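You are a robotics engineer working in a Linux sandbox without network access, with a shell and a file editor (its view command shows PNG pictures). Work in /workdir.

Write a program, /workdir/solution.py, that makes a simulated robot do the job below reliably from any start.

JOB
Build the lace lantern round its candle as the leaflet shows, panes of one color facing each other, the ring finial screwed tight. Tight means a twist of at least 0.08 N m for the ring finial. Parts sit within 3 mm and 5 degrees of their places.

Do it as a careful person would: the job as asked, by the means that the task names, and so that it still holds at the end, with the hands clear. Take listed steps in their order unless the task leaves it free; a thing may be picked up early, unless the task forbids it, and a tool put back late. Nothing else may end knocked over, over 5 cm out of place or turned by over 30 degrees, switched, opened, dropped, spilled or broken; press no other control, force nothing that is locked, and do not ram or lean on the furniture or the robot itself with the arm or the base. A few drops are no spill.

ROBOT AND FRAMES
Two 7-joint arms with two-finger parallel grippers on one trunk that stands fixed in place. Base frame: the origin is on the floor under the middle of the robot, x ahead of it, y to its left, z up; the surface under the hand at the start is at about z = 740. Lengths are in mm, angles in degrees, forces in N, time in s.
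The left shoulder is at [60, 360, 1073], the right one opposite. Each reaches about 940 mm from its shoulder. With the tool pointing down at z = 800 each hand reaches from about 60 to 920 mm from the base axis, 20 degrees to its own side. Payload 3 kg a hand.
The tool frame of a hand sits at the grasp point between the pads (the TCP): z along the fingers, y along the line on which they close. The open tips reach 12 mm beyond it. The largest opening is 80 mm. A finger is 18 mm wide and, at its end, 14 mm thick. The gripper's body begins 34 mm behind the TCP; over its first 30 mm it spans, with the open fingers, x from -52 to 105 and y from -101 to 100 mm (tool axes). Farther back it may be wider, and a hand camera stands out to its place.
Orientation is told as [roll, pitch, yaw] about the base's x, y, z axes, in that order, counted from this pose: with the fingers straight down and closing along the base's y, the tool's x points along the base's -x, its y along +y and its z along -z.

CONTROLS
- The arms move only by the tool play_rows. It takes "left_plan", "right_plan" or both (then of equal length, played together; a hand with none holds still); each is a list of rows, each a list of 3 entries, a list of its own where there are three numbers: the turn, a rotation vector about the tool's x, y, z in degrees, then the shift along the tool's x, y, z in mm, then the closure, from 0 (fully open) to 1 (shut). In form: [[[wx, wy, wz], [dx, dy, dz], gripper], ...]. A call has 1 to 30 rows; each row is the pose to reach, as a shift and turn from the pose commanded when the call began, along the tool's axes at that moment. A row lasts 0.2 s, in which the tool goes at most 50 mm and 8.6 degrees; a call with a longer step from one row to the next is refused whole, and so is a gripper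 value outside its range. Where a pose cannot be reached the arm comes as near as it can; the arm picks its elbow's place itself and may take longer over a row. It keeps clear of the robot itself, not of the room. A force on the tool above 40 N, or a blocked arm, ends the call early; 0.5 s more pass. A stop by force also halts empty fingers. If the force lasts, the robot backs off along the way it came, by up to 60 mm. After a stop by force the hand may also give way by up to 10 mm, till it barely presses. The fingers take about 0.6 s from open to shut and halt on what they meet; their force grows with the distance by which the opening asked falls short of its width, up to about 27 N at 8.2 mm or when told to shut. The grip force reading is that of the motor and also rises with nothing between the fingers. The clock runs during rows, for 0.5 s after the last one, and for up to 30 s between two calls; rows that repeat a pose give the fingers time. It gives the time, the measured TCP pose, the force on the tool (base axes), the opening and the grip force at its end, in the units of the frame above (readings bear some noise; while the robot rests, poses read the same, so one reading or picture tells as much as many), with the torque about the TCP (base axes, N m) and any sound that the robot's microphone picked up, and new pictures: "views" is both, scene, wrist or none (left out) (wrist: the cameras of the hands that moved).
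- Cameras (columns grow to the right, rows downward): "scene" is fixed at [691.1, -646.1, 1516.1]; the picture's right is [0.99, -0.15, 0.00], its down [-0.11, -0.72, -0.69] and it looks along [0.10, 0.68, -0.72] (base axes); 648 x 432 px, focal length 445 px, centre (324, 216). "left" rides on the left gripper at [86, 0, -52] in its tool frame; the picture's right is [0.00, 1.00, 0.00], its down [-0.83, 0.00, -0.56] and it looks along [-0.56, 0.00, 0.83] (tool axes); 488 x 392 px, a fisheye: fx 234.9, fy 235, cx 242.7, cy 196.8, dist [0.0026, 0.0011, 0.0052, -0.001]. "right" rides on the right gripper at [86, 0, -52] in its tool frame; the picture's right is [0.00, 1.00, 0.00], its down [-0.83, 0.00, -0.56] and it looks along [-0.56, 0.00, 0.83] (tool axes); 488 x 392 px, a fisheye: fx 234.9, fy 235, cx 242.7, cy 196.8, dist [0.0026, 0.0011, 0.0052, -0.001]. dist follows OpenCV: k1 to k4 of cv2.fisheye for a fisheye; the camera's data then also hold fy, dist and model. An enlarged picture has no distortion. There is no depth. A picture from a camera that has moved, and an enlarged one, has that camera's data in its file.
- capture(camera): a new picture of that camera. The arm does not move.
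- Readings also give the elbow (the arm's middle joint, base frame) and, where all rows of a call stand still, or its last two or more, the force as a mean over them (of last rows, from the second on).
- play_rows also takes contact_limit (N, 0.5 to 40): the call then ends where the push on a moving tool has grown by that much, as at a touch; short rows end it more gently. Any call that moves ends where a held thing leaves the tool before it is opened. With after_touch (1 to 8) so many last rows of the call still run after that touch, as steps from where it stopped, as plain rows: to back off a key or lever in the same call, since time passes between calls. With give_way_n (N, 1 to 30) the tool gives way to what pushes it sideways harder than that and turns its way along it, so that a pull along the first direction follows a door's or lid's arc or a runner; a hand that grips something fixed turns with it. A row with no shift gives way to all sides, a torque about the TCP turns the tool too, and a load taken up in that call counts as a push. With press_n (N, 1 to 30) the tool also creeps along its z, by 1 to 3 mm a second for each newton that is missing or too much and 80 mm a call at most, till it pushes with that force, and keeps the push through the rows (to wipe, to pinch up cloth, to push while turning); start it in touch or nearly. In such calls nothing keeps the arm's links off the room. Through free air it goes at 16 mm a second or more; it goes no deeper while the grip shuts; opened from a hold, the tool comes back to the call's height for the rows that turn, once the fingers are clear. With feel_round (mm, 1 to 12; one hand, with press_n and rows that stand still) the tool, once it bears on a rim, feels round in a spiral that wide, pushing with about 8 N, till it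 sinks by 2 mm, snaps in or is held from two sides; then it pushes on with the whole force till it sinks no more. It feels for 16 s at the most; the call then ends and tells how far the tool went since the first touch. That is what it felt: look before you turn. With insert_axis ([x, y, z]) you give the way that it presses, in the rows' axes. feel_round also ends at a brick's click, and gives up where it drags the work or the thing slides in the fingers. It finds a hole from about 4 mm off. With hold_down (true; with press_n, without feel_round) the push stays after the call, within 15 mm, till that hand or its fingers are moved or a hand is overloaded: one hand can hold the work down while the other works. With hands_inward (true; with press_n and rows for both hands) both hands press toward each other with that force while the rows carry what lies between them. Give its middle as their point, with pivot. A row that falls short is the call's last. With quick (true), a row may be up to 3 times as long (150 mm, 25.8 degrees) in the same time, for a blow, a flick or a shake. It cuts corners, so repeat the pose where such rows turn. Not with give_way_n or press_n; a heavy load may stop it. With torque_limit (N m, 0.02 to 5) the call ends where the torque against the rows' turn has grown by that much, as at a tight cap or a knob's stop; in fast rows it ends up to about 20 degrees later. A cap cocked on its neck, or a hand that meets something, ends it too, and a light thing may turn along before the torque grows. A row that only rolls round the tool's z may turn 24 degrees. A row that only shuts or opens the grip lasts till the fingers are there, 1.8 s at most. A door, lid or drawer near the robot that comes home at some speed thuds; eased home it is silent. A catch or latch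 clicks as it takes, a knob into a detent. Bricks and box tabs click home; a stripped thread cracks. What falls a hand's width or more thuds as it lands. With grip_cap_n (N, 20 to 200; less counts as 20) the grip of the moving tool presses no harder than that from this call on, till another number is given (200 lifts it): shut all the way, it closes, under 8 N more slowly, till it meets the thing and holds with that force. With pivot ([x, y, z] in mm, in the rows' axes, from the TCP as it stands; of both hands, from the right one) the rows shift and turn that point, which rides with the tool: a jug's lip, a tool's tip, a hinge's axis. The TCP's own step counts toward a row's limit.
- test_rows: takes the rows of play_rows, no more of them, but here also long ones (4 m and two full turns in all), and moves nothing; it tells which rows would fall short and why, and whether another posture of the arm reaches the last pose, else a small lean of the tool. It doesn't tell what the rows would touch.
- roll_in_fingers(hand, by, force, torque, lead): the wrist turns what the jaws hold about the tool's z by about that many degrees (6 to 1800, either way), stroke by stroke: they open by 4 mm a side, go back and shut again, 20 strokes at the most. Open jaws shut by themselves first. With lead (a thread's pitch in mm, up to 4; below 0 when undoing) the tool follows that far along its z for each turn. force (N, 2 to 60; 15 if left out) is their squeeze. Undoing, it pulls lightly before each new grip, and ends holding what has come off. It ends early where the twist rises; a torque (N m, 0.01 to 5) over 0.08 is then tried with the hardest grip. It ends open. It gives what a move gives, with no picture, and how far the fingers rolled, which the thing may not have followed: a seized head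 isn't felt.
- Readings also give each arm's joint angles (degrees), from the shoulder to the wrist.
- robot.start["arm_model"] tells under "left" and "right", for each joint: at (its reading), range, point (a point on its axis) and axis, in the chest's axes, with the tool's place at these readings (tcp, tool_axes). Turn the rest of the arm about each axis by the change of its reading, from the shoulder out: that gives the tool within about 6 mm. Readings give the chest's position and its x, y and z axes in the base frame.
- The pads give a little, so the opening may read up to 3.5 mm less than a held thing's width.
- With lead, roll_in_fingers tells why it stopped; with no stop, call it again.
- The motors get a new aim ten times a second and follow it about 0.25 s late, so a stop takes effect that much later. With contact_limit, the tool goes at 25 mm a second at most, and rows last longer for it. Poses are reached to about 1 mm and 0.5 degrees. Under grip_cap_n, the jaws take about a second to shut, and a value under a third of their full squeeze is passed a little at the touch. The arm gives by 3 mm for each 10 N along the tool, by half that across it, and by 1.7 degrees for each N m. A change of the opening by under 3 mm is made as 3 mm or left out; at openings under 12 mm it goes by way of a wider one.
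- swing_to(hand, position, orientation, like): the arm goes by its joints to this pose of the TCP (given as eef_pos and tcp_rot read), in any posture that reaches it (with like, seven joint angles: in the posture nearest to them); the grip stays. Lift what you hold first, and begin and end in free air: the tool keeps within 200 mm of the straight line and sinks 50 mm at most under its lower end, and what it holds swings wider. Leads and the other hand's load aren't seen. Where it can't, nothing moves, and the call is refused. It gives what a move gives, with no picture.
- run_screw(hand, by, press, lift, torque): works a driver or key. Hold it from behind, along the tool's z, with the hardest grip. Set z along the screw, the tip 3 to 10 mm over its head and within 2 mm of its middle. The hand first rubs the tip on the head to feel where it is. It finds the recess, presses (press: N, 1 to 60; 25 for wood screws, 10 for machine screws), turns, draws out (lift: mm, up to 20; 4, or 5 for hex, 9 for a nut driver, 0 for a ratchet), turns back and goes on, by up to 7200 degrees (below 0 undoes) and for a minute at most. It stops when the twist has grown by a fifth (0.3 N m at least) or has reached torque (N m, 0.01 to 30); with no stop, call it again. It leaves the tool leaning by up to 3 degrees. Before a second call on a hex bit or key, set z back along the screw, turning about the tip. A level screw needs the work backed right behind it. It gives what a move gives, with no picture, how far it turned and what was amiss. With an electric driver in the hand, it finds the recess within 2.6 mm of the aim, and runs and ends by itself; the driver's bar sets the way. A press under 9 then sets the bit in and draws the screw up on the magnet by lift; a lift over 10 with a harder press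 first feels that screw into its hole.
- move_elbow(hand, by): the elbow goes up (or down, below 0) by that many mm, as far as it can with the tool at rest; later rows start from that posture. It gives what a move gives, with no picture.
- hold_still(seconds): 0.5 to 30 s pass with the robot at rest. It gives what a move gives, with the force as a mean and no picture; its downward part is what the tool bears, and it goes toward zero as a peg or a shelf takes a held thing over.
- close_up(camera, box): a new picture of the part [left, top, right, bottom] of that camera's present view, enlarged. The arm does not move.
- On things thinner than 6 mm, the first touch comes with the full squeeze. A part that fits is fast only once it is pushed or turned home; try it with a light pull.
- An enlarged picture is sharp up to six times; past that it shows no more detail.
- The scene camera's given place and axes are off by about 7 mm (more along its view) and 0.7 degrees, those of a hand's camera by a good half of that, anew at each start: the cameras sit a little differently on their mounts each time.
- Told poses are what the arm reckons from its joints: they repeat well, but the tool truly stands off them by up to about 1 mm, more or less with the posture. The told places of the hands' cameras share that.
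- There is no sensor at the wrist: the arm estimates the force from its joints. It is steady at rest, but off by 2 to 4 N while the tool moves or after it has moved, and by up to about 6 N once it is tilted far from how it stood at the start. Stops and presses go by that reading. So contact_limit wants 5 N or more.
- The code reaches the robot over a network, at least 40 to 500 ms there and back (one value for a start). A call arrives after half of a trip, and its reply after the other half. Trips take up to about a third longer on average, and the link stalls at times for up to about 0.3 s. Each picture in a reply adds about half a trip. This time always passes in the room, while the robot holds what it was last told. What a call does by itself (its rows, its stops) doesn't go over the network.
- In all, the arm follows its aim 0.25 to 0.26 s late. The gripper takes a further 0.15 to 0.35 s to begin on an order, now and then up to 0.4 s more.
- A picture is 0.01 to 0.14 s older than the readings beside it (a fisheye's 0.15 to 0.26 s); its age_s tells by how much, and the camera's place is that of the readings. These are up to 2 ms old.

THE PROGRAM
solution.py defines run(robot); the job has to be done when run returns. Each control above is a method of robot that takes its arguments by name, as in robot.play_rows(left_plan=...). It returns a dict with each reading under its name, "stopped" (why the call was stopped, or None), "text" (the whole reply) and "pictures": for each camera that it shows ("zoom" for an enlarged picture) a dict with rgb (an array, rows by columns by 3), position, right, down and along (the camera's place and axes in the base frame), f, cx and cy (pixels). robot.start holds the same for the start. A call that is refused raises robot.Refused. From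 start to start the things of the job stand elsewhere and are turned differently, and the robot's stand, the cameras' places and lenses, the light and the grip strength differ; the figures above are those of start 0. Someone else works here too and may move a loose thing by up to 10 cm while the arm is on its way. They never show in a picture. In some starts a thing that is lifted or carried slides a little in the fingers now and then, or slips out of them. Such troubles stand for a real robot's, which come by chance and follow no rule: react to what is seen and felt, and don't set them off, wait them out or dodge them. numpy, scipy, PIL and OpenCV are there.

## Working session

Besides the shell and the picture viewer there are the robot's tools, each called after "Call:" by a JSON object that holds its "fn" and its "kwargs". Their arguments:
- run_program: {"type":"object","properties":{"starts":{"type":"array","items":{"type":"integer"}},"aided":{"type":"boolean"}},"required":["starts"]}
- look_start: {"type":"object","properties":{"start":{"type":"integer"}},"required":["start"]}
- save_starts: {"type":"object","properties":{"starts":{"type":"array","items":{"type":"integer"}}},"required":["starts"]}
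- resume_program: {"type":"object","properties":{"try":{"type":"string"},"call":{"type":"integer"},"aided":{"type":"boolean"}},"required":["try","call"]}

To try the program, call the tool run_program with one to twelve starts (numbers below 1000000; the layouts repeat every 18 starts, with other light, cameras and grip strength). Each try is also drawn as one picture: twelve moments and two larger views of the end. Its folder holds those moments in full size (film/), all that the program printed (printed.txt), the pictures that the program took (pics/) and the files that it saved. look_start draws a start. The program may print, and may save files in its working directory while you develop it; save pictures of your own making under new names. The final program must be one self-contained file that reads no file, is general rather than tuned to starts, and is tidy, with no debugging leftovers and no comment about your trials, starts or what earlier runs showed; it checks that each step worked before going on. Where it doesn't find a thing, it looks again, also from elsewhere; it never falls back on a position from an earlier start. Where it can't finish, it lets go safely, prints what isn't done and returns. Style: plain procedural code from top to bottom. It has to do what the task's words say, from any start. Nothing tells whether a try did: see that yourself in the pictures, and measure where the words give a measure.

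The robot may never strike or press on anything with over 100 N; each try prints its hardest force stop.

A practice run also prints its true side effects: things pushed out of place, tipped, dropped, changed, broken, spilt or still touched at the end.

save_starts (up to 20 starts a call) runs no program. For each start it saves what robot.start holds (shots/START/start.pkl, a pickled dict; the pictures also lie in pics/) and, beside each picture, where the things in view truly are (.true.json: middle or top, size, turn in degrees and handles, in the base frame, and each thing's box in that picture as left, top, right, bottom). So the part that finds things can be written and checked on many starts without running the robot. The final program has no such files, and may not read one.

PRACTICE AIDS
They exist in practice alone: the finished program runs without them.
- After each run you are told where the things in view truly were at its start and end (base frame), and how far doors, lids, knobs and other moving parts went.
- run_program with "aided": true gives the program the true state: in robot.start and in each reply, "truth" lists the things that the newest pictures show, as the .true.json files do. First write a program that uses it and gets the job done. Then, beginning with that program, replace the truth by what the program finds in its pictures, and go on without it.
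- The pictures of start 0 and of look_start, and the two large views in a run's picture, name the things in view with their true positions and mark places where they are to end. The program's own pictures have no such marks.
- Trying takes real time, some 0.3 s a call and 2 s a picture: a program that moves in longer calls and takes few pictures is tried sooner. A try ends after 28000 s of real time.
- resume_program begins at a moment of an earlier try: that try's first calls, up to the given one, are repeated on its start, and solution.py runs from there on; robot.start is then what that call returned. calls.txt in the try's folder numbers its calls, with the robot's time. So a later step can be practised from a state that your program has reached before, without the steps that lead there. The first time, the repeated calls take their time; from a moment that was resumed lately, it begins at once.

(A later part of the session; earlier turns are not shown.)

```bash
cd /workdir; cat src/e_plan.py src/f_look.py
```

```text
# ---------------------------------------------------------------- planning

ORDER = ("plinth", "socket", "candle", "post", "teal", "pink", "frame", "roof", "finial")
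MOVABLE = {"frame": 90, "roof": 70, "socket": 40, "candle": 40, "finial": 15}      # with the bother of moving each
LEEWAY = {"least": 5.0}                # the least room and reach that a planned move must have to spare
STEEP = 50                             # the lean up to which a part is taken by its top

BODY = [((-34, 34), (-101, 101), (-105, -34)), ((-54, -34), (-55, 55), (-105, -38)),
        ((34, 108), (-28, 28), (-100, -38)), ((-58, 58), (-58, 58), (-250, -105))]
HAND = bulk(*[block(*box) for box in BODY])


def skin(box, step):
    points = block(*[np.linspace(low, high, int((high - low) / step) + 2) for low, high in box])
    return points[((points == points.min(0)) | (points == points.max(0))).any(1)]


BODY_POINTS = np.vstack([skin(box, step) for box, step in zip(BODY, (14, 14, 14, 28))])
FINGER_POINTS = np.r_[skin(((-8.5, 8.5), (0, 14), (-5, 11.5)), 8), block((-10, 0, 10), [21], [-12]),
                      block((-10, 0, 10), (14, 27), (-20, -30))]
BALL = np.vstack([disc(np.cos(a), np.sin(a), int(14 * np.cos(a)) + 1) for a in np.radians([-90, -65, -40, -15, 20])])


def clearance(points, obstacles, least=30.0):
    for solid, pose in obstacles:
        own = carry(inv(pose), points)
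        own = own[((own > solid["corners"].min(0) - least) & (own < solid["corners"].max(0) + least)).all(1)]
        for faces in solid["faces"] if len(own) else []:
            least = min(least, (own @ faces[:, :3].T + faces[:, 3]).max(1).min())
    return least


def wrist_of(hand, tool):
    """Where the wrist's axes meet while the forearm points at the shoulder."""
    axis = tool[:3, 2]
    toward = shoulder(hand) - tool[:3, 3]
    return tool[:3, 3] - 207 * axis + 88 * unit(toward - axis * (toward @ axis))


def fingers_at(tool, opening):
    finger = FINGER_POINTS + [0, opening / 2, 0]
    return carry(tool, np.r_[finger, finger * [1, -1, 1]])


def room(hand, tool, opening, obstacles):
    """The free room round forearm and hand; the fingers, whose shape is known best, are granted 4 mm more."""
    fingers, body = fingers_at(tool, opening), carry(tool, BODY_POINTS)
    free = clearance(fingers, obstacles)
    if min(free, fingers[:, 2].min() - TABLE) < 0.9:
        return 0.0
    wrist = wrist_of(hand, tool)
    back = unit(shoulder(hand) - wrist)
    inward = unit(np.cross(back, tool[:3, 2])) * SIDE[hand]
    arm = (wrist + np.array([0 * back, 65 * inward, 90 * back + 60 * inward]))[:, None] + 72 * BALL
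    return min(free + 4, clearance(np.r_[body, np.vstack(arm)], obstacles), body[:, 2].min() - TABLE)


def reach_left(hand, tool):
    return 719 - norm(shoulder(hand) - wrist_of(hand, tool))


def twist(hand, tool):
    """How far the wrist is turned from the middle of its range."""
    return split(hand, tool)[6] - bearing(hand, tool[:3, 3]) + 45 * SIDE[hand]


def spare(hand, tool):
    """What is left of the arm's reach in mm, or of its wrist's turn in half degrees."""
    return min(reach_left(hand, tool), 2 * (158 - abs(twist(hand, tool))))


def raised(pose, height):
    return move(z=height) @ pose


def burden(hand, tool, lift, opening, obstacles, limit=np.inf):
    """How awkward it is to come straight down to this pose from lift higher; infinite where it can't be done."""
    reach = min(spare(hand, tool), spare(hand, raised(tool, lift)))
    cost = lean_of(tool @ DOWN) / 8 + max(0, 35 - reach) / 4
    if reach < LEEWAY["least"] - 1 or cost > limit:
        return np.inf
    free = min(room(hand, raised(tool, height), opening, obstacles) for height in np.linspace(0, lift, 4))
    return cost + max(0, 14 - free) / 2 if free >= LEEWAY["least"] else np.inf


GRIPS = {                              # width gripped, opening to come with, pads' middle on the part, yaw step, leans
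    "plinth": (34.5, 47, (0, 41.75, 14.5), 90, (0, 12)),
    "socket": (48, 62, (0, 0, 26), 20, (0, 10, 20, 30)),
    "candle": (36.6, 52, (0, 0, 38), 20, (0, 10, 20, 30)),
    "post": (18, 32, (0, 0, 122), 90, (0, 8, 16, 24)),
    "teal": (73, 80, (0, 0, 101), 180, (0, 6, 12, 18, 24)),
    "pink": (73, 80, (0, 0, 101), 180, (0, 6, 12, 18, 24)),
    "frame": (30, 43, (0, 42, 9), 90, (0, 10)),
    "roof": (24, 38, (0, 0, 46), 90, (0, 10)),
    "finial": (5.6, 24, (0, 0, 31), 180, (0,))}
SIDE_GRIPS = {                         # for a part that lies: width, opening, places along it, TCP's heights over them
    "socket": (48, 62, [8], [0]),
    "candle": (36.6, 52, [12], [0]),
    "post": (18, 34, (75, 55, 35, 95, 115), [6]),
    "teal": (73, 80, (60, 40, 20, 85), (6, 10.5)),
    "pink": (73, 80, (60, 40, 20, 85), (6, 10.5)),
    "finial": (19.6, 36, [2.5], [0])}


def tipped(pads, tip, side, lean):
    """The tool pose that brings the pads to this pose, tipped about their x, turned, and leant about their y."""
    return pads @ spin(x=tip) @ spin(z=side) @ spin(y=lean) @ DOWN @ move(z=-6)


def top_grasps(name, step=None, leans=None):
    """The grasps by which a part can be set in its seat: tool pose on the part, width and opening."""
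    size, opening, point, usual_step, usual_leans = GRIPS[kind(name)]
    leans = leans or usual_leans
    return [(tipped(spin(z=yaw) @ move(*point), 0, side, lean), size, opening)
            for yaw in range(0, 360, step or usual_step) for side in ((0, 180) if point[1] else (0,))
            for lean in sorted({*leans, *np.negative(leans)})]


def off_table(tool, height):
    """A tool pose raised till the fingertips are at least so high over the table."""
    return raised(tool, max(0, TABLE + height - carry(tool, FINGER_POINTS)[:, 2].min()))


def side_grasps(name, pose, side):
    """The grasps from above across a part that lies; with side 0 the camera is at its foot."""
    if kind(name) not in SIDE_GRIPS:
        return []
    size, opening, places, heights = SIDE_GRIPS[kind(name)]
    steep = inv(pose) @ spin(z=heading_of(pose) + side)
    if kind(name) in SLENDER:
        period = shape(name)["period"]
        steep = spin(z=(np.degrees(np.arctan2(steep[0, 1], steep[1, 1])) + period / 2) % period - period / 2) @ steep
    steep[:3, 3] = 0
    grasps = [inv(pose) @ off_table(pose @ move(z=along) @ steep @ spin(y=lean) @ DOWN @ move(z=-height), 1)
              for along, height, lean in itertools.product(places, heights, (0, -12, 12, -24, 24, -36, 36))]
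    body = skin(bounds(name).T, 15)
    return [(grasp, size, opening) for grasp in grasps if clearance(body, [(HAND, grasp)]) > 4]


def end_grasps(pose):
    """The grasps from above on a lying finial, between the foot of its hub and the top of its ring."""
    grasps = []
    for side, lean in itertools.product((90, -90), (0, -12, 12, -24, 24)):
        tool = spin(z=heading_of(pose) + side) @ spin(y=lean) @ DOWN @ move(5 * np.sign(lean), 0, -11.5)
        grasps.append((inv(pose) @ off_table(move(*carry(pose, 21.3 * UP)[:2]) @ tool, 1), 42.5, 54))
    return grasps


def takers(name, held):
    """The grasps by which the other hand can take a part by its top while one hand holds it so."""
    return [(grasp, size, opening) for grasp, size, opening in top_grasps(name, leans=[0])
            if (name == "finial" or abs((held @ grasp)[1, 1]) > 0.98) and (held @ grasp)[2, 2] > -0.8
            and clearance(carry(held @ grasp, np.r_[BODY_POINTS, FINGER_POINTS]), [(HAND, np.eye(4))]) > 6
            and (grasp[2, 3] - inv(held)[2, 3] > 35 or kind(name) not in SLENDER)]


def usual_grasps(name, pose=None):
    """The grasps from which a part gets to its seat, at once or by way of the other hand."""
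    pose = WORLD[name] if pose is None else pose
    if lean_of(pose) > STEEP:
        return [choice for choice in side_grasps(name, pose, 0) if takers(name, inv(choice[0]))]
    offsets = (0, 5, -5) if lean_of(pose) > 8 else [0]
    return [(grasp @ move(x), size, opening) for x in offsets for grasp, size, opening in top_grasps(name)]


def other_grasps(name):
    """Awkward grasps that will do to move a part from a tight or far spot."""
    pose = WORLD[name]
    if lean_of(pose) > 12:
        return side_grasps(name, pose, 0) + side_grasps(name, pose, 180) + end_grasps(pose) * (name == "finial")
    if name == "socket":
        return top_grasps(name, 5, range(20, 57, 4)) + [
            (tipped(spin(z=yaw) @ move(0, 22.2, 25), -tip, side, lean), 5.6, 22)
            for yaw, tip, side, lean in itertools.product(range(0, 360, 8), range(12, 31, 3), (0, 180), (0, -12, 12))]
    if name == "candle":
        return top_grasps(name, 5, range(20, 57, 4)) + [
            (tipped(spin(z=yaw) @ move(z=38), tip, 0, lean), 36.6, 56)
            for yaw, tip, lean in itertools.product(range(0, 360, 10), (-24, -12, 12, 24), range(-44, 45, 11))]
    return []


def squared(grasp):
    """What becomes of a grasp from above once the pads have turned the part square to themselves."""
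    tip = np.degrees(np.arcsin(grasp[2, 1])) if grasp[2, 2] < -0.7 else 0
    return grasp @ move(z=6) @ spin(x=tip) @ move(z=-6)


def upright(name):
    return lean_of(WORLD[name]) <= STEEP


def lift_for(name):
    """How far above its grasp, or above where it is let go, the hand must be able to go straight up."""
    return {"post": 90, "teal": 115, "pink": 115}.get(kind(name), 50)


def best_goal(hand, name, grasp, opening, goals, limit=np.inf):
    """Of the poses that a held part may go to, the one that suits its grasp best, and at what cost."""
    best, obstacles = (limit, None), things(name)
    for goal in goals:
        tool = raised(goal @ grasp, 2 * (lean_of(goal) > STEEP))
        turning = abs(twist(hand, tool)) / 200
        cost = turning + burden(hand, tool, lift_for(name), opening, obstacles, best[0] - turning)
        if cost < best[0]:
            best = cost, goal
    return best


def plan(name, goals=None, grasps=None):
    """The easiest way to take a part and bring it to one of the goals: hand, grasp, width, opening and goal."""
    pose, obstacles, best, least = WORLD[name], things(name), None, np.inf
    grasps = sorted(usual_grasps(name) if grasps is None else grasps, key=lambda grasp: lean_of(pose @ grasp[0] @ DOWN))
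    for (grasp, size, opening), hand in itertools.product(grasps, HANDS):
        cost = max(0, -SIDE[hand] * pose[1, 3]) / 100
        cost += 2 * sum((name, hand) == tried[:2] and norm((grasp - tried[2])[:3, :3]) < 0.3 for tried in TRIED)
        cost += burden(hand, pose @ grasp, lift_for(name), opening, obstacles, least - cost)
        more, goal = 0, None
        if goals and cost < least:
            more, goal = best_goal(hand, name, squared(grasp), opening, goals, least - cost)
        if cost + more < least and (goal is not None or not goals):
            if clearance(fingers_at(pose @ grasp, size), things(name, "poststand", "panestand")) > 3:
                best, least = (hand, grasp, size, opening, goal), cost + more
    return best


def meeting(giver):
    """Where a hand can offer its part so that the other takes it by the top: pose, grasp, width and opening."""
    (name, held), options = HELD[giver], []
    for grasp, size, opening in takers(name, held):
        between = held @ grasp
        down, across = unit(between[:3, 2] + UP), unit(between[:3, 2] - UP) * SIDE[giver]
        turned = np.eye(4)
        turned[:3, :3] = np.cross(across, -down), across, -down
        for azimuth in (0, 20, -20):
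            tool = move(560, 0, 1020) @ spin(z=azimuth) @ turned
            cost = max(abs(twist(giver, tool)), abs(twist(OTHER[giver], tool @ between))) + abs(azimuth)
            options.append((cost, tool, grasp, size, opening))
    if not options:
        raise Trouble("the %s leaves no room for the other hand" % name)
    return min(options, key=lambda option: option[0])[1:]


def ground_gap(cells, outline, obstacles):
    """For each cell, how far an outline laid on it stays from the obstacles, seen from above."""
    least = np.full(len(cells), 999.0)
    for solid, pose in obstacles:
        other = carry(pose, solid["corners"])[:, :2]
        sides = ConvexHull((other[:, None] - outline[None, :, :2]).reshape(-1, 2)).equations
        least = np.minimum(least, (cells[:, :2] @ sides[:, :2].T + sides[:, 2]).max(1))
    return least


def lantern_site(fixed):
    """The best pose for the plinth where both arms reach all of the lantern; the fixed things can't make way."""
    cells, best, least = grid((560, -180), (790, 181), 8), None, np.inf
    stretch = np.max([norm(cells[:, :2] - shoulder(hand)[:2], axis=1) for hand in HANDS], axis=0)
    for yaw in range(0, 90, 6):
        outline = corners("plinth", spin(z=yaw))
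        cost = np.maximum(stretch, 725) + np.maximum(0, stretch - 750) * 2 + np.maximum(0, stretch - 775) * 5
        cost[(stretch > 815) | (on_mat(cells[:, None] + outline).min(1) < 8)] = np.inf
        for name in set(WORLD) - {"plinth"}:
            free = ground_gap(cells, outline, [(shape(name), WORLD[name])])
            shifting = np.inf if name in fixed else MOVABLE.get(name, np.inf)
            cost += np.where(free < 9, shifting, np.maximum(0, 25 - free) * (name != "finial"))
        if cost.min() < least:
            best, least = move(*cells[cost.argmin()]) @ spin(z=yaw), cost.min()
    if best is None:
        raise Trouble("there is no room for the lantern")
    return best


def parking_places(name, keep_off):
    """Free poses on the mat for a part, the nearest first; it goes there lying unless it stands now and can do so."""
    rest, period = spin(z=heading_of(WORLD[name])) @ lying(name), 360
    if upright(name) and kind(name) not in SLENDER:
        rest, period = spin(z=yaw_of(WORLD[name])), shape(name)["period"]
    cells, places = grid((540, -560), (880, 561), 20), []
    for yaw in range(0, period or 1, 30):
        outline = corners(name, spin(z=yaw) @ rest)
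        free = ground_gap(cells, outline, things(name) + keep_off)
        cost = norm(cells[:, :2] - WORLD[name][:2, 3], axis=1) + 5 * np.maximum(0, 35 - free)
        cost[(free < 14) | (on_mat(cells[:, None] + outline).min(1) < 8)] = np.inf
        places += [(cost[k], move(*cells[k]) @ spin(z=yaw) @ rest) for k in np.argsort(cost)[:25] if cost[k] < np.inf]
    return [pose for _, pose in sorted(places, key=lambda place: place[0])]


def in_the_way(name, site):
    return ground_gap(np.zeros((1, 3)), corners(name, WORLD[name]), [(MODELS["plinth"], site)])[0] < 8


def handy(name, pose, site, limit=7.0):
    """Whether a part at this pose can be taken with ease in its turn, with the lantern standing at the site."""
    gone = [other for other in WORLD if kind(other) in ORDER[:ORDER.index(kind(name))] and kind(name) not in SLENDER]
    obstacles = things(name, "plinth", "lantern", *gone) + [(MODELS["tower"], site)]
    return any(burden(hand, pose @ grasp, lift_for(name), opening, obstacles, limit) < limit
               for grasp, _, opening in usual_grasps(name, pose) for hand in HANDS)


def drag_targets(name, site):
    """Level shifts that would bring a fallen part to a free spot without running into anything, the best first."""
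    pose, obstacles, found = WORLD[name], things(name), []
    body = carry(pose, skin(bounds(name).T, 8))
    flat = move(*middle_of(name, pose)[:2], TABLE) @ spin(z=heading_of(pose)) @ lying(name)
    steep = kind(name) != "post" and abs(pose[2, 0]) < 0.75
    for heading, length in itertools.product(range(0, 360, 15), [50] if steep else (50, 90, 130, 180)):
        shift = spin(z=heading)[:3, 0] * length
        target = move(*shift) @ flat
        outline = corners(name, target)
        if on_mat(outline).min() < 25 or steep and abs(unit(shift) @ unit(pose[:3, 0] * [1, 1, 0])) < 0.9:
            continue
        if all(clearance(body + shift * s, [thing]) > min(6, clearance(body, [thing]) - 1.5)
               for thing in obstacles for s in np.linspace(0, 1, length // 12)[1:]):
            free = ground_gap(np.zeros((1, 3)), outline, obstacles)[0]
            stretch = min(norm((target[:3, 3] - shoulder(hand))[:2]) for hand in HANDS)
            cost = length + max(stretch, 650) + 5 * max(0, 25 - free) + 300 * (not handy(name, target, site))
            found.append((cost, shift))
    return [shift for _, shift in sorted(found, key=lambda item: item[0])]


def plan_drag(name, site):
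    """How shut fingertips laid on top of a fallen part can draw it out: hand, tool pose and shift, or None."""
    points, obstacles, starts = corners(name, WORLD[name]), things(name), []
    top = np.average(points, axis=0, weights=np.exp(points[:, 2] / 20))
    spots = [top, *(0.4 * top + 0.6 * points[np.argsort(points[:, 2])[-4:]])]
    for spot, hand, lean, yaw in itertools.product(spots, HANDS, (0, 12, 24, 36), span(150, 30)):
        tool = move(*spot) @ spin(z=bearing(hand, spot)) @ spin(y=-lean) @ spin(z=yaw) @ DOWN @ move(z=-12)
        tool = raised(tool, points[:, 2].max() + 2 - fingers_at(tool, 0)[:, 2].min())
        starts.append((burden(hand, tool, 50, 0, obstacles) + norm(spot - top) / 15, hand, tool))
    starts.sort(key=lambda start: start[0])
    for shift, (cost, hand, tool) in itertools.product(drag_targets(name, site)[:15], starts):
        if cost < 12 and all(burden(hand, move(*shift * s) @ tool, 50, 0, obstacles) < 12 for s in (1, 0.5)):
            return hand, tool, shift
    return None


def alike(name, poses):
    """All the poses in which a part looks and fits as it does in these."""
    return [pose @ spin(z=yaw) for pose in poses
            for yaw in range(0, 360, 20 if name == "finial" and lean_of(pose) < 20 else shape(name)["period"] or 20)]


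# ---------------------------------------------------------------- getting about and looking

LOOKOUTS = [{"left": (640, 190), "right": (640, -230)}, {"left": (600, 330), "right": (600, -60)},
            {"left": (690, 40), "right": (690, -400)}]
SURE, CERTAIN = 0.3, 0.6               # the scores from which a thing counts as seen, and as beyond doubt


def in_reach(hand, tool):
    """A pose drawn toward the shoulder till the arm reaches it."""
    while reach_left(hand, tool) < 8:
        tool = move(*5 * unit((shoulder(hand) - tool[:3, 3]) * [1, 1, 0])) @ tool
    return tool


def rest_pose(hand, height=1060):
    return join([660, 430 * SIDE[hand], height, 0, 0, 0, 0])


def at_height(hand, tool, height):
    """A pose raised to at least this height, as far as the arm reaches there."""
    return in_reach(hand, raised(tool, max(0, height - tool[2, 3])))


def unwind(hand):
    """Swings an arm whose shoulder has wound up toward its stop back into its first posture, high over the work."""
    if abs(LINK[hand + "_joint angles"][0]) > 110:
        play(hand, way(hand, AT[hand], at_height(hand, AT[hand], 1130)))
        if AT[hand][2, 3] > 1020:
            call("swing_to", hand=hand, position=rest_pose(hand, 1130)[:3, 3].tolist(), orientation=[0, 0, 0],
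                 like=LINK["robot"].start[hand + "_joint angles"])
            note(hand, told(hand))


def travel(hand, goal):
    """Goes up, over and down, just so high that the hand and its load pass over everything."""
    name, held = HELD.get(hand, (None, None))
    obstacles = things(name)
    load = carry(held, skin(bounds(name).T, 15)) if name else FINGER_POINTS
    if gap(AT[hand], goal)[0] < 15 and gap(AT[hand], goal)[1] < 10:
        return go(hand, goal, speed=100)
    if gap(AT[hand], goal)[0] > 60:
        unwind(hand)
    for height in np.arange(min(max(AT[hand][2, 3], goal[2, 3]), 1100), 1101, 12):
        ends = [at_height(hand, tool, height) for tool in (AT[hand], goal)]
        if all(room(hand, tool, OPENING[hand] if not name else width(hand), obstacles) > 20
               and clearance(carry(tool, load), obstacles) > 24 and carry(tool, load)[:, 2].min() > TABLE + 25
               for tool in ends + way(hand, *ends, 100)):
            break
    return go(hand, *ends, goal)


def stand_by(hand):
    if gap(AT[hand], rest_pose(hand))[0] > 10:
        travel(hand, rest_pose(hand))


def wide_views(places):
    """A wide picture of the mat from each hand, taken above these places; the hand that makes room goes first."""
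    for hand in sorted(HANDS, key=lambda hand: SIDE[hand] * (AT[hand][1, 3] - places[hand][1])):
        unwind(hand)
        go(hand, at_height(hand, AT[hand], 1060), join([*places[hand], 1120, 0, 12, 0, 0]))
    return [photo(hand, block((x - 100, x + 340), (y - 330, y + 330), [TABLE])) for hand, (x, y) in places.items()]


def inspect(hand, name, pose, radius=9.0):
    """Looks closely where a thing should be; gives the picture, the thing's pose and how sure that is."""
    view = photo(hand, corners(name, pose)[:, None] + 1.5 * radius * np.array([[1, 1, 0], [-1, -1, 0]]))
    return (view, *refine([view], name, pose, radius))


def sight(hand, name, pose, radius=9.0):
    """Notes the pose of a thing that should be within radius of this one; gives the picture."""
    view, pose, sure = inspect(hand, name, pose, radius)
    if sure < SURE:
        raise Trouble("the %s is not where it should be" % name)
    WORLD[name] = pose
    return view


def weigh(name, options, scores):
    """Inspects poses, each by its hand, till one is beyond doubt; notes the best so far and its score."""
    for pose, hand in options:
        if scores[name] < CERTAIN:
            _, pose, sure = inspect(hand, name, pose)
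            if sure > scores[name]:
                WORLD[name], scores[name] = pose, sure


def best_placed(views, pose):
    """The hand whose wide view has a pose nearest to its middle."""
    return min(views, key=lambda view: norm(project(view, pose[:3, 3]) - view["centre"]))["hand"]


def find(names):
    """Looks for things all over the mat, from one lookout after another; gives the wide pictures taken."""
    scores, pictures = dict.fromkeys(names, SURE), []
    for places in LOOKOUTS:
        views = wide_views(places)
        pictures += views
        if not MAT:
            for view in views:
                learn_tint(view)
            find_mat(views)
        for name in names:
            if scores[name] < CERTAIN:
                weigh(name, candidates(views, name, rests(name)[:1])[:4], scores)
        if min(scores.values()) >= CERTAIN:
            break
    if min(scores.values()) == SURE:
        raise Trouble("not found: " + ", ".join(name for name in names if scores[name] == SURE))
    return pictures


def look_round(point):
    """Three close pictures of the place round a point, from different sides."""
    hand = min(HANDS, key=lambda hand: norm(shoulder(hand) - point) + 250 * (hand in HELD))
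    stand_by(OTHER[hand])
    views = []
    for x, y in ((66, 110), (-64, -110), (26, 0)):
        travel(hand, in_reach(hand, join([point[0] + x, point[1] + y, 1110 if hand in HELD else 990, 0, 0, 0, 0])))
        views.append(photo(hand, point + block((-85, 85), (-85, 85), (-40, 40))))
    return views


def hunt(name, pictures, least):
    """Seeks a thing that may have been moved or have fallen; notes its surest pose, if that scores above least."""
    cells = over_mat()
    guesses = [pose for pose, _ in candidates(pictures, name, rests(name))[:4]]
    spots = ([carve(pictures, name, cells)] if name != "lantern" else []) + guesses
    for spot in distinct([move(*middle_of(name, pose)) for pose in spots], 40, 3):
        point = spot[:3, 3]
        views = look_round(point)
        found = [refine(views, name, pose, 9) for pose in guesses if norm(middle_of(name, pose) - point) < 50]
        if name != "lantern":
            pose, sure = settle(views, name, carve(views, name, cells[norm(cells - point, axis=1) < 100]))
            found.append((pose, sure - 0.1 * (kind(name) not in SLENDER)))
        for pose, sure in found:
            if sure > least:
                WORLD[name], least = pose, sure
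        if least >= CERTAIN:
            return


def find_again(names, doubted=None):
    """Looks for things where they were or were going; hunts for the doubted one and those not clearly there."""
    scores, pictures = dict.fromkeys(names, SURE), []
    for places in LOOKOUTS:
        views = wide_views(places)
        pictures += views
        for name in names:
            weigh(name, [(pose, best_placed(views, pose)) for pose in [WORLD[name], *ROUTE.get(name, [])]], scores)
        if doubted in names:
            scores[doubted] = min(scores[doubted], 0.45)
        if min(scores.values()) >= CERTAIN:
            return
    for name in sorted(names, key=scores.get):
        if scores[name] < CERTAIN:
            hunt(name, pictures, scores[name] + 0.1)


def level(hand):
    """Trims the tilt of a hand's camera against the level plinth, and then its place against the fingers."""
    travel(hand, in_reach(hand, join([*WORLD["plinth"][:2, 3] - [50, -40 * SIDE[hand]], 960, 0, 5, 0, 0])))
    view, pose, sure = inspect(hand, "plinth", WORLD["plinth"], 14)
    seen, share = fit([view], shape("plinth"), pose, (3, 3, 3, 1, 1, 1), things("plinth"))
    trusted = sure > SURE and share > 0.6 and lean_of(seen) < 2
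    if not calibrate(hand, np.degrees(np.cross(seen[:3, 2], UP)) if trusted else None):
        print("The %s camera could not be checked against its fingers." % hand)


def unpack_racks(views):
    """Notes the posts and panes in their racks one by one, the panes by their colours."""
    posts, panes = WORLD.pop("postrack"), WORLD.pop("panerack")
    WORLD.update(poststand=posts, panestand=panes)
    for k, seat in enumerate(MODELS["postrack"]["seats"]):
        WORLD["post %d" % k] = posts @ seat
    seats = [panes @ seat for seat in MODELS["panerack"]["seats"]]
    face = block([0], np.linspace(-34, 34, 18), (107, 103, 99))
    tealness = [sum(shows(view, colours(view)["teal"], carry(seat, face)).mean()
                    - shows(view, colours(view)["pink"], carry(seat, face)).mean() for view in views) for seat in seats]
    for k, name in zip(np.argsort(tealness), ("pink 0", "pink 1", "teal 0", "teal 1")):
        WORLD[name] = seats[k]


def survey():
    for hand in HANDS:
        calibrate(hand)
    views = find(["plinth", "frame", "roof", "postrack", "panerack", "candle", "socket", "finial"])
    find_leaflet(views)
    unpack_racks(views)
    for hand in HANDS:
        stand_by(OTHER[hand])
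        level(hand)
```

```bash
cd /workdir; cat src/g_steps.py
```

```text
# ---------------------------------------------------------------- taking and setting down

def holds(hand):
    return GRIPPED[hand] - 3.5 < width(hand) < GRIPPED[hand] + 1.5


def check_held(hand):
    if not holds(hand):
        raise Trouble("the %s is no longer in the fingers" % HELD[hand][0])


def see_held(hand, views):
    """Measures how the held part sits in the fingers; tells whether it could be made out."""
    check_held(hand)
    (name, held), tool = HELD[hand], AT[hand]
    moves = nudges(tool, span(7.5, 1.5), [0], np.arange(-18, 26, 1.5), [0], span(20, 2), [0])
    pose, share = best_fit(views, shape(name), tool @ held, (3, 1, 3, 1, 4, 1.5), things(name), tool, moves)
    if share > 0.3:
        HELD[hand] = name, inv(tool) @ pose
        note(hand, tool)
    return share > 0.3


def touch_down(hand):
    """Brings fingertips that are near the table to a millimetre over it, by touch, for a grip on a thin edge."""
    feel(hand, raised(AT[hand], -7), 5)
    go(hand, raised(told(hand), 1.2), speed=20)


def grip(name, choice):
    """Closes a hand on a part as planned, after two looks on the way; gives the hand."""
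    if not choice:
        raise Trouble("no hand gets at the " + name)
    hand, grasp, size, opening, _ = choice
    TRIED.append((name, hand, grasp))
    stand_by(OTHER[hand])
    OPENING[hand], GRIPPED[hand], planned = opening, size, WORLD[name]
    for height, radius in ((50, 12), (27, 4)):
        travel(hand, raised(WORLD[name] @ grasp, height))
        body = carry(WORLD[name], skin(bounds(name).T, 15))
        if len(in_sight(body, (AT[hand] @ EYE[hand])[:3, 3], things(name))) > 0.3 * len(body):
            sight(hand, name, WORLD[name], radius)
        if gap(planned, WORLD[name])[0] > 14:
            raise Trouble("the %s has moved" % name)
    tool = off_table(WORLD[name] @ grasp, 2.7)
    go(hand, raised(tool, 25), speed=60)
    if feel(hand, tool, 25) > 3:
        raise Trouble("the fingers met something on their way to the " + name)
    if size > 40 and not upright(name) and carry(tool, FINGER_POINTS)[:, 2].min() < TABLE + 3:
        touch_down(hand)
    jaws(hand, 0)
    if not holds(hand):
        jaws(hand, opening)
        raise Trouble("the fingers missed the " + name)
    HELD[hand], ROUTE[name] = (name, inv(squared(inv(WORLD[name]) @ AT[hand]))), [WORLD[name]]
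    return hand


def take(name, choice):
    hand = grip(name, choice)
    go(hand, raised(AT[hand], 22), speed=50)
    check_held(hand)
    return hand


def let_go(hand, wider=12, rise=45):
    jaws(hand, GRIPPED[hand] + wider)
    del HELD[hand]
    go(hand, in_reach(hand, raised(AT[hand], rise)), speed=100)


def set_down(hand, goal):
    name = HELD[hand][0]
    ROUTE[name].append(goal)
    travel(hand, raised(goal, 22) @ inv(HELD[hand][1]))
    see_held(hand, [photo(hand, corners(name, WORLD[name]), 16)])
    go(hand, raised(goal, 18) @ inv(HELD[hand][1]), speed=60)
    left = feel(hand, raised(goal, 0.3) @ inv(HELD[hand][1]), 14)
    check_held(hand)
    if left > 6:
        raise Trouble("the %s met something on its way down" % name)
    let_go(hand, 14)
    sight(hand, name, goal)


def goal_for(hand, goals):
    """The best of these poses for the part that a hand holds, or None."""
    name, held = HELD[hand]
    return best_goal(hand, name, inv(held), min(80, GRIPPED[hand] + 12), goals)[1]


def put_back(hand):
    """Sets the held part down where it came from, or else on a free spot."""
    name = HELD[hand][0]
    for goals in (ROUTE[name][:1], alike(name, parking_places(name, [])[:60])):
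        goal = goal_for(hand, goals)
        if goal is not None:
            return set_down(hand, goal)
    raise Trouble("there is no place for the " + name)


def hand_over(giver):
    """Passes a part that was lying to the other hand, which takes it by its top; gives that hand."""
    taker, name = OTHER[giver], HELD[giver][0]
    offer, grasp, GRIPPED[taker], OPENING[taker] = meeting(giver)
    travel(giver, offer)
    for back, slide in ((80, 15), (28, 3)):
        go(taker, WORLD[name] @ grasp @ move(z=-back))
        check_held(giver)
        view = photo(taker, corners(name, WORLD[name]), 12 + slide)
        moves = nudges(AT[giver], span(min(slide, 6), 1.5), span(3, 1.5), span(slide, 1.5), [0],
                       span(min(3 * slide, 21), 3), [0])
        pose, share = best_fit([view], shape(name), WORLD[name], (2, 2, 2, 2, 3, 0.7),
                               [(finger_model(width(giver)), AT[giver])], AT[giver], moves)
        if share < 0.3:
            raise Trouble("the %s can't be made out in the other hand" % name)
        HELD[giver], WORLD[name] = (name, inv(AT[giver]) @ pose), pose
    go(taker, WORLD[name] @ grasp @ move(z=-25), speed=60)
    feel(taker, WORLD[name] @ grasp, 25)
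    jaws(taker, 0)
    if not holds(taker):
        raise Trouble("the %s was missed in passing it on" % name)
    del HELD[giver]
    HELD[taker] = name, inv(AT[taker]) @ WORLD[name]
    jaws(giver, GRIPPED[giver] + 16)
    go(giver, AT[giver] @ move(z=-70), speed=120)
    stand_by(giver)
    return taker


def plan_shift(name, places):
    for grasps, k in itertools.product((None, other_grasps(name)), range(0, len(places), 10)):
        choice = plan(name, alike(name, places[k:k + 10]), grasps)
        if choice:
            return choice
    return None


def shift(name, places):
    """Moves a part to the first of these places that a hand can bring it to; tells whether there was one."""
    choice = plan_shift(name, places)
    if choice:
        set_down(take(name, choice), choice[-1])
        TRIED.pop()
    return bool(choice)


def park(name, site, keep_off=()):
    """Moves a part to where it is out of the lantern's way and easy to take later; tells whether it could."""
    places = parking_places(name, [(MODELS["tower"], site), *keep_off])
    for limit in (2.5, 7):
        if shift(name, list(itertools.islice((place for place in places if handy(name, place, site, limit)), 40))):
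            return True
    return False


def unblock(name, site):
    """Moves away a neighbour that keeps the hands from a part; tells whether there was one."""
    others = sorted(set(MOVABLE) & set(WORLD) - {name}, key=lambda other: gap(WORLD[other], WORLD[name])[0])[:3]
    for grasps, other in itertools.product((usual_grasps(name), other_grasps(name)), others):
        if not plan(name, None, grasps):
            pose = WORLD.pop(other)
            choice = plan(name, None, grasps)
            WORLD[other] = pose
            if choice and park(other, site, [(HAND, WORLD[name] @ choice[1])]):
                return True
    return False


def drag(name, site):
    """Draws a fallen post or pane out of an awkward spot under the shut fingertips; tells whether it could."""
    choice = kind(name) in SLENDER and lean_of(WORLD[name]) > 8 and plan_drag(name, site)
    if not choice:
        return False
    hand, tool, shift = choice
    stand_by(OTHER[hand])
    jaws(hand, 0)
    travel(hand, raised(tool, 30))
    if feel(hand, raised(tool, -20), 15) > 3:
        play(hand, way(hand, AT[hand], move(*shift) @ AT[hand], 40), press_n=7, insert_axis=downward(hand))
    note(hand, told(hand))
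    go(hand, in_reach(hand, raised(AT[hand], 50)), speed=60)
    jaws(hand, 80)
    ROUTE[name] = [WORLD[name]]
    WORLD[name] = move(*shift) @ WORLD[name]
    find_again([name], name)
    return True


# ---------------------------------------------------------------- putting parts in their seats

FITS = {                               # seats on the plinth, what forms them, and above a seat: mouth and letting go
    "socket": ([move(z=6)], "plinth", 14, 0.7),
    "candle": ([move(z=10)], "socket", 26, 0.7),
    "post": ([move(x, y, 6) for x, y, _ in POCKETS], "plinth", 14, 0.5),
    "teal": ([quarter @ move(42, 0, 20) for quarter in QUARTERS], "post", 122, 31),
    "pink": ([quarter @ move(42, 0, 20) for quarter in QUARTERS], "post", 122, 31),
    "frame": ([move(z=130)], "post", 12, 0.5),
    "roof": ([move(z=139)], "frame", 9, 0.5),
    "finial": ([move(z=190.7)], "roof", 9.5, 5)}


def free_seats(name):
    """The seats still open to a part; a pane goes opposite one of its own colour and beside the others."""
    seats = FITS[kind(name)][0]
    for other, taken in SEATED.items():
        if kind(name) == kind(other) == "post":
            seats = [seat for seat in seats if gap(seat, taken)[0] > 10]
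        elif {kind(name), kind(other)} <= {"teal", "pink"}:
            apart = 84 if kind(name) == kind(other) else 59
            seats = [seat for seat in seats if abs(gap(seat, taken)[0] - apart) < 10]
    return seats


def join_lantern(name, seat):
    """From now on the part is looked for and kept clear of as a piece of the lantern."""
    SEATED[name] = seat
    del WORLD[name]
    top = [other for other in SEATED if other in ("plinth", "frame", "roof")][-1]
    MODELS["lantern"] = model([placed(seat, shape(other)["edges"]) for other, seat in SEATED.items()],
                              [carry(seat, solid) for other, seat in SEATED.items() for solid in shape(other)["solids"]],
                              period=360, colour=shape(top)["colour"], spots=carry(SEATED[top], shape(top)["spots"]))


def see_lantern(views, radius):
    pose = move(*WORLD["lantern"][:2, 3], TABLE) @ spin(z=yaw_of(WORLD["lantern"]))
    moves = nudges(pose, span(radius, 1.5), span(radius, 1.5), [0], [0], [0], span(radius / 2, 1.5))
    pose, share = best_fit(views, shape("lantern"), pose, (3, 3, 0.7, 0.02, 0.02, 2), things("lantern"), pose, moves)
    if share < 0.35:
        raise Trouble("the lantern is not where it stood")
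    WORLD["lantern"] = pose


def mates_of(name, seat):
    return [other for other in SEATED if kind(other) == FITS[kind(name)][1] and norm((SEATED[other] - seat)[:2, 3]) < 65]


def see_seat(views, name, seat):
    """Where a seat truly is, going by the tops of the parts that form it."""
    base, meant, seen = WORLD["lantern"], [], []
    for mate in mates_of(name, seat):
        others = things("lantern") + [(shape(other), base @ pose) for other, pose in SEATED.items() if other != mate]
        spread = (0.4, 0.4, 0.2, 0.5, 0.5, 1) if kind(mate) == "post" else (1, 1, 0.5, 0.1, 0.1, 1)
        pose = fit(views, shape(mate), base @ SEATED[mate], spread, others, reaches=(1.6, 1.0, 0.6, 0.6))[0]
        top = oblong(5, 5, shape(mate)["corners"][:, 2].max())
        meant.append(carry(base @ SEATED[mate], top))
        seen.append(carry(pose, top))
    meant, seen = np.vstack(meant), np.vstack(seen)
    turn = np.angle(np.vdot((meant - meant.mean(0)) @ [1, 1j, 0], (seen - seen.mean(0)) @ [1, 1j, 0]), deg=True)
    return move(*seen.mean(0)) @ spin(z=turn) @ move(*-meant.mean(0)) @ base @ seat


def line_up(hand, name, seat):
    """Brings the held part right over the mouth of its seat, by pictures that show both; gives the seat's pose."""
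    mouth = FITS[kind(name)][2]
    travel(hand, raised(WORLD["lantern"] @ seat, mouth + 26) @ inv(HELD[hand][1]))
    for k in range(5):
        mates = np.vstack([corners(mate, WORLD["lantern"] @ SEATED[mate]) for mate in mates_of(name, seat)])
        whole = np.r_[corners(name, WORLD[name]), mates if k else corners("lantern", WORLD["lantern"])]
        views = [photo(hand, whole)]
        if k and kind(name) == "post":
            views.append(photo(hand, carry(WORLD["lantern"] @ seat, block((-22, 22), (-22, 22), (14, 45)))))
        if not see_held(hand, views):
            raise Trouble("the %s can't be made out in the fingers" % name)
        see_lantern(views, 3 if k else 9)
        place = see_seat(views, name, seat)
        distance, angle = gap(WORLD[name], raised(place, mouth + 5))
        go(hand, raised(place, mouth + 5) @ inv(HELD[hand][1]), speed=60)
        if distance < 1.2 and angle < 1:
            break
    return place


def feel_round(hand):
    """Lets the held part feel round on a rim under a light push; gives the level shift that came of it."""
    start = told(hand)
    play(hand, [AT[hand]] * 3, press_n=8, feel_round=3, insert_axis=downward(hand))
    note(hand, told(hand))
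    return move(*(AT[hand] - start)[:2, 3])


def lifts_roof(hand):
    """Tries the finial with a light pull; once its thread has caught, the roof comes along."""
    low, roof = AT[hand], WORLD["lantern"] @ SEATED["roof"]
    go(hand, raised(low, 5), speed=20)
    view, others = photo(hand, corners("roof", roof), 10), things("lantern")
    heights = np.arange(-1, 6.1, 0.5)
    worth = match(view, shape("roof"), roof, screens(view, others), np.array([move(z=z) for z in heights]), 0.5)
    if heights[worth.argmax()] < 2.2:
        return False
    feel(hand, low, 9)
    return True


def insert(hand, name, seat):
    """Lowers the held part into its seat; where it lands on the rim, it is lined up anew and then feels its way."""
    _, _, mouth, release = FITS[kind(name)]
    inside = max(release, mouth - 7)
    ROUTE[name] += [raised(WORLD["lantern"] @ seat, height) for height in (0, max(release, mouth - 5))]
    for k in range(4):
        tool = line_up(hand, name, seat) @ inv(HELD[hand][1])
        go(hand, raised(tool, mouth + 4), speed=60)
        entered = feel(hand, raised(tool, inside), 9) < 2
        check_held(hand)
        if k and not entered:
            tool = feel_round(hand) @ tool
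            entered = (AT[hand] - tool)[2, 3] < mouth - 3.5
        if name == "finial":
            entered = entered or lifts_roof(hand)
        elif entered and (AT[hand] - tool)[2, 3] > release:
            entered = feel(hand, raised(tool, release), 20) < 3
        if entered:
            return
        go(hand, raised(tool, mouth + 10), speed=60)
    raise Trouble("the %s does not go into its seat" % name)


def see_seated(hand, name, seat):
    """Looks how a part that was let go sits in the lantern."""
    view = photo(hand, np.r_[corners("lantern", WORLD["lantern"]), corners(name, WORLD["lantern"] @ seat)])
    WORLD[name] = WORLD["lantern"] @ seat
    see_lantern([view], 3)
    place = WORLD["lantern"] @ seat
    WORLD[name], share = fit([view], shape(name), place, (1.5, 1.5, 1.5, 1, 1, 2), things(name), place)
    if share < 0.35:
        raise Trouble("the %s is not seen in its seat" % name)


def seats_taken(name, slack=0.0):
    """The free seat that a part sits in, or at most slack above, as a list."""
    period, seats = shape(name)["period"] * (name != "finial"), []
    for seat in free_seats(name):
        off = inv(WORLD["lantern"] @ seat) @ WORLD[name]
        yaw = (yaw_of(off) + period / 2) % period - period / 2 if period else 0
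        distance = norm(off[:3, 3] - UP * np.clip(off[2, 3], -2, slack))
        if distance < 2.5 + slack / 3 and max(lean_of(off), abs(yaw)) < 3.5 + slack / 2:
            seats.append(seat)
    return seats


def bring_to_seat(name):
    """Takes a part, unless it is held already, and lowers it into a free seat; gives the hand and the seat."""
    release = FITS[kind(name)][3]
    goals = alike(name, [raised(WORLD["lantern"] @ seat, release) for seat in free_seats(name)])
    hand, goal = next(iter(HELD), None), None
    if not hand:
        for _ in range(4):
            choice = plan(name, goals if upright(name) else None)
            if choice or not any(remedy(name, WORLD["lantern"]) for remedy in (park, unblock, drag)):
                break
        hand, goal = take(name, choice), choice[-1]
        if goal is None:
            hand = hand_over(hand)
    goal = goal_for(hand, goals) if goal is None else goal
    if goal is None:
        raise Trouble("the %s hand can't bring the %s to its seat" % (hand, name))
    seat = raised(inv(WORLD["lantern"]) @ goal, -release)
    insert(hand, name, seat)
    return hand, seat


def fit_part(name):
    if not seats_taken(name):
        hand, seat = bring_to_seat(name)
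        let_go(hand)
        see_seated(hand, name, seat)
    if not seats_taken(name):
        raise Trouble("the %s does not sit in its place" % name)
    join_lantern(name, seats_taken(name)[0])


# ---------------------------------------------------------------- the finial

THREAD, PITCH = 6.0, 1.0
PLAY = 4.5                             # how far the roof turns before the plinth follows


def see_turned(hand):
    """Looks at the lantern under the hand; gives how far it has turned clockwise since it was last seen."""
    before = WORLD["lantern"]
    view = photo(hand, carry(before, drum(70, 90, 190)))
    moves = nudges(before, span(4, 2), span(4, 2), [0], [0], [0], np.arange(-70, 19, 2))
    pose, share = best_fit([view], shape("lantern"), before, (3, 3, 1, 0.3, 0.3, 2), things("lantern"), before, moves)
    if share < 0.3:
        raise Trouble("the lantern can't be made out under the hand")
    WORLD["lantern"] = move(*pose[:2, 3], TABLE) @ spin(z=yaw_of(pose))
    return -yaw_of(inv(before) @ pose)


def turn_about(hand, axis, angle, sink=0.0):
    """Turns the hand clockwise about an upright axis, sinking evenly."""
    parts = np.linspace(0, 1, int(abs(angle) / 16) + 3)[1:]
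    path = [axis @ move(z=-sink * s) @ spin(z=-angle * s) @ inv(axis) @ AT[hand] for s in parts]
    stopped = play(hand, path)
    if stopped and stopped != SHORT:
        raise Trouble("the turning hand was stopped: " + stopped)
    note(hand, path[-1])


def regrip(hand, axis):
    """Lets go of the ring, goes back half a turn and grips it again across its middle."""
    held = HELD[hand][1]
    slid = held[2, 3] - GRIPS["finial"][2][2] - 6
    jaws(hand, 48)
    HELD[hand] = "finial", move(z=-slid) @ held
    turn_about(hand, axis, -180, slid)
    jaws(hand, 0)
    if not holds(hand):
        raise Trouble("the finial's ring was missed")


def screw_tight(hand, free):
    """Screws the finial down till it drags the whole lantern round on the mat, which takes about 0.2 N m.

    The first free degrees go in long strokes.
    """
    axis, turned, dragged = move(*WORLD["finial"][:3, 3]), 0.0, 0.0
    while dragged < PLAY + 8:
        if turned > 360 * (THREAD / PITCH + 3):
            raise Trouble("the finial does not get tight")
        if twist(hand, AT[hand]) < -85:
            regrip(hand, axis)
        angle = min(max(free - turned, 30), twist(hand, AT[hand]) + 100)
        turn_about(hand, axis, angle, PITCH * angle / 360)
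        turned += angle
        dragged += see_turned(hand)
    turn_about(hand, axis, 10, 0.8)
    see_turned(hand)
    turn_about(hand, axis, -PLAY, -0.8)


def fit_finial(name):
    """Sets the finial on the roof's stud, unless it is there already, and screws it tight."""
    if seats_taken(name, THREAD):
        hand, free = grip(name, plan(name)), 0
    else:
        hand, free = bring_to_seat(name)[0], 360 * (THREAD / PITCH - 0.6)
    try:
        screw_tight(hand, free)
        yaw = yaw_of(inv(WORLD["lantern"]) @ WORLD[name]) - PLAY
    finally:
        let_go(hand, 38, 30)
    seat = FITS[name][0][0] @ spin(z=yaw)
    see_seated(hand, name, seat)
    if not seats_taken(name):
        raise Trouble("the finial is not down on the roof")
    join_lantern(name, seat)


# ---------------------------------------------------------------- the job

def set_out_plinth(name):
    """Puts the plinth where both hands reach it, after clearing that spot."""
    fixed, stuck = [], True
    while stuck:
        site = lantern_site(fixed)
        stuck = next((other for other in MOVABLE if in_the_way(other, site) and not park(other, site)), None)
        fixed.append(stuck)
    if not handy("finial", WORLD["finial"], site):
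        park("finial", site)
    if not (shift(name, [site]) or unblock(name, site) and shift(name, [site])):
        raise Trouble("no hand gets at the plinth")
    WORLD["lantern"] = WORLD[name]
    join_lantern(name, np.eye(4))


def keep_handy(name):
    """Moves a part that will be hard to get at once the lantern is tall."""
    if not handy(name, WORLD[name], WORLD["lantern"]):
        park(name, WORLD["lantern"])


def free_hands():
    """Backs the hands away from the work, the empty ones first, and forgets what they have lost."""
    for hand in sorted(HANDS, key=lambda hand: hand in HELD):
        note(hand, told(hand))
        if hand not in HELD and OPENING[hand] == 0:
            jaws(hand, width(hand) + 12)
        away = raised(AT[hand], 50) if hand in HELD else AT[hand] @ move(z=-50)
        if AT[hand][2, 3] < 1060:
            play(hand, way(hand, AT[hand], in_reach(hand, away), 60))
        if hand in HELD and not holds(hand):
            name = HELD.pop(hand)[0]
            WORLD[name] = ROUTE[name][0]


def recover(keep, doubted):
    """After a mishap: looks where everything is now, the doubted part from all sides, and sets a held part down.

    The part named keep stays in the hand, provided it is held by its top.
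    """
    free_hands()
    held = [name for name, _ in HELD.values()]
    find_again([name for name in sorted(WORLD, key="lantern".__ne__) if "colour" in shape(name) and name not in held],
               doubted)
    for hand, (name, pose) in list(HELD.items()):
        stand_by(OTHER[hand])
        if name != keep or pose[2, 2] > -0.8:
            put_back(hand)


def next_part(names, tries):
    """Of parts whose order is free, the one to go on with: a fallen one comes first if a hand gets at it."""
    waiting = [name for name, _ in HELD.values() if name in names] or [name for name in names if name not in SEATED]
    if len(waiting) > 1:
        waiting.sort(key=lambda name: lean_of(WORLD[name]) < 10)
        waiting = [name for name in waiting if plan(name, None, usual_grasps(name) + other_grasps(name))] or waiting
    return waiting[tries // 4 % len(waiting)]


def attempt(step, names):
    """Does a step of the job on one of these parts; after a mishap it puts things straight and tries again."""
    name = None
    for k in range(10):
        LEEWAY["least"] = 5.0 if k < 2 else 1.0
        try:
            if k:
                recover(name if step in (fit_part, fit_finial) and k % 3 else None, name if k > 1 else None)
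            name = next_part(names, k)
            if k in (5, 8) and step is fit_part and not HELD:
                drag(name, WORLD["lantern"])
            return step(name)
        except Trouble as trouble:
            print("Setback with the %s: %s." % (name, trouble))
    raise Trouble("no way on with the " + name)


def lower_and_release(hand):
    """Lowers the held part right where it is, till it rests on something."""
    name = HELD[hand][0]
    feel(hand, raised(AT[hand], TABLE - corners(name, WORLD[name])[:, 2].min()))
    let_go(hand)


def withdraw():
    """Sets down what is still held and takes the hands clear, as far as that goes."""
    for hand in sorted(HANDS, key=lambda hand: hand in HELD):
        for step in (put_back, lower_and_release, stand_by):
            try:
                if hand in HELD or step is stand_by:
                    step(hand)
            except Trouble as trouble:
                print("In clearing the %s hand: %s." % (hand, trouble))


POSTS, PANES = ["post %d" % k for k in range(4)], ["teal 0", "pink 0", "teal 1", "pink 1"]
STEPS = [(set_out_plinth, ["plinth"]), (fit_part, ["socket"]), (fit_part, ["candle"]),
         (keep_handy, ["finial"]), (keep_handy, ["roof"]), (keep_handy, ["frame"]),
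         *[(fit_part, POSTS)] * 4, *[(fit_part, PANES)] * 4,
         (fit_part, ["frame"]), (fit_part, ["roof"]), (fit_finial, ["finial"])]


def run(robot):
    wake(robot)
    try:
        survey()
        for step, names in STEPS:
            attempt(step, names)
        print("The lantern is built and its finial is tight.")
    except Trouble as trouble:
        undone = {name: 0 for step, names in STEPS if step is not keep_handy for name in names if name not in SEATED}
        print("Stopped: %s. Not fitted: %s." % (trouble, ", ".join(undone)))
        free_hands()
    withdraw()
```

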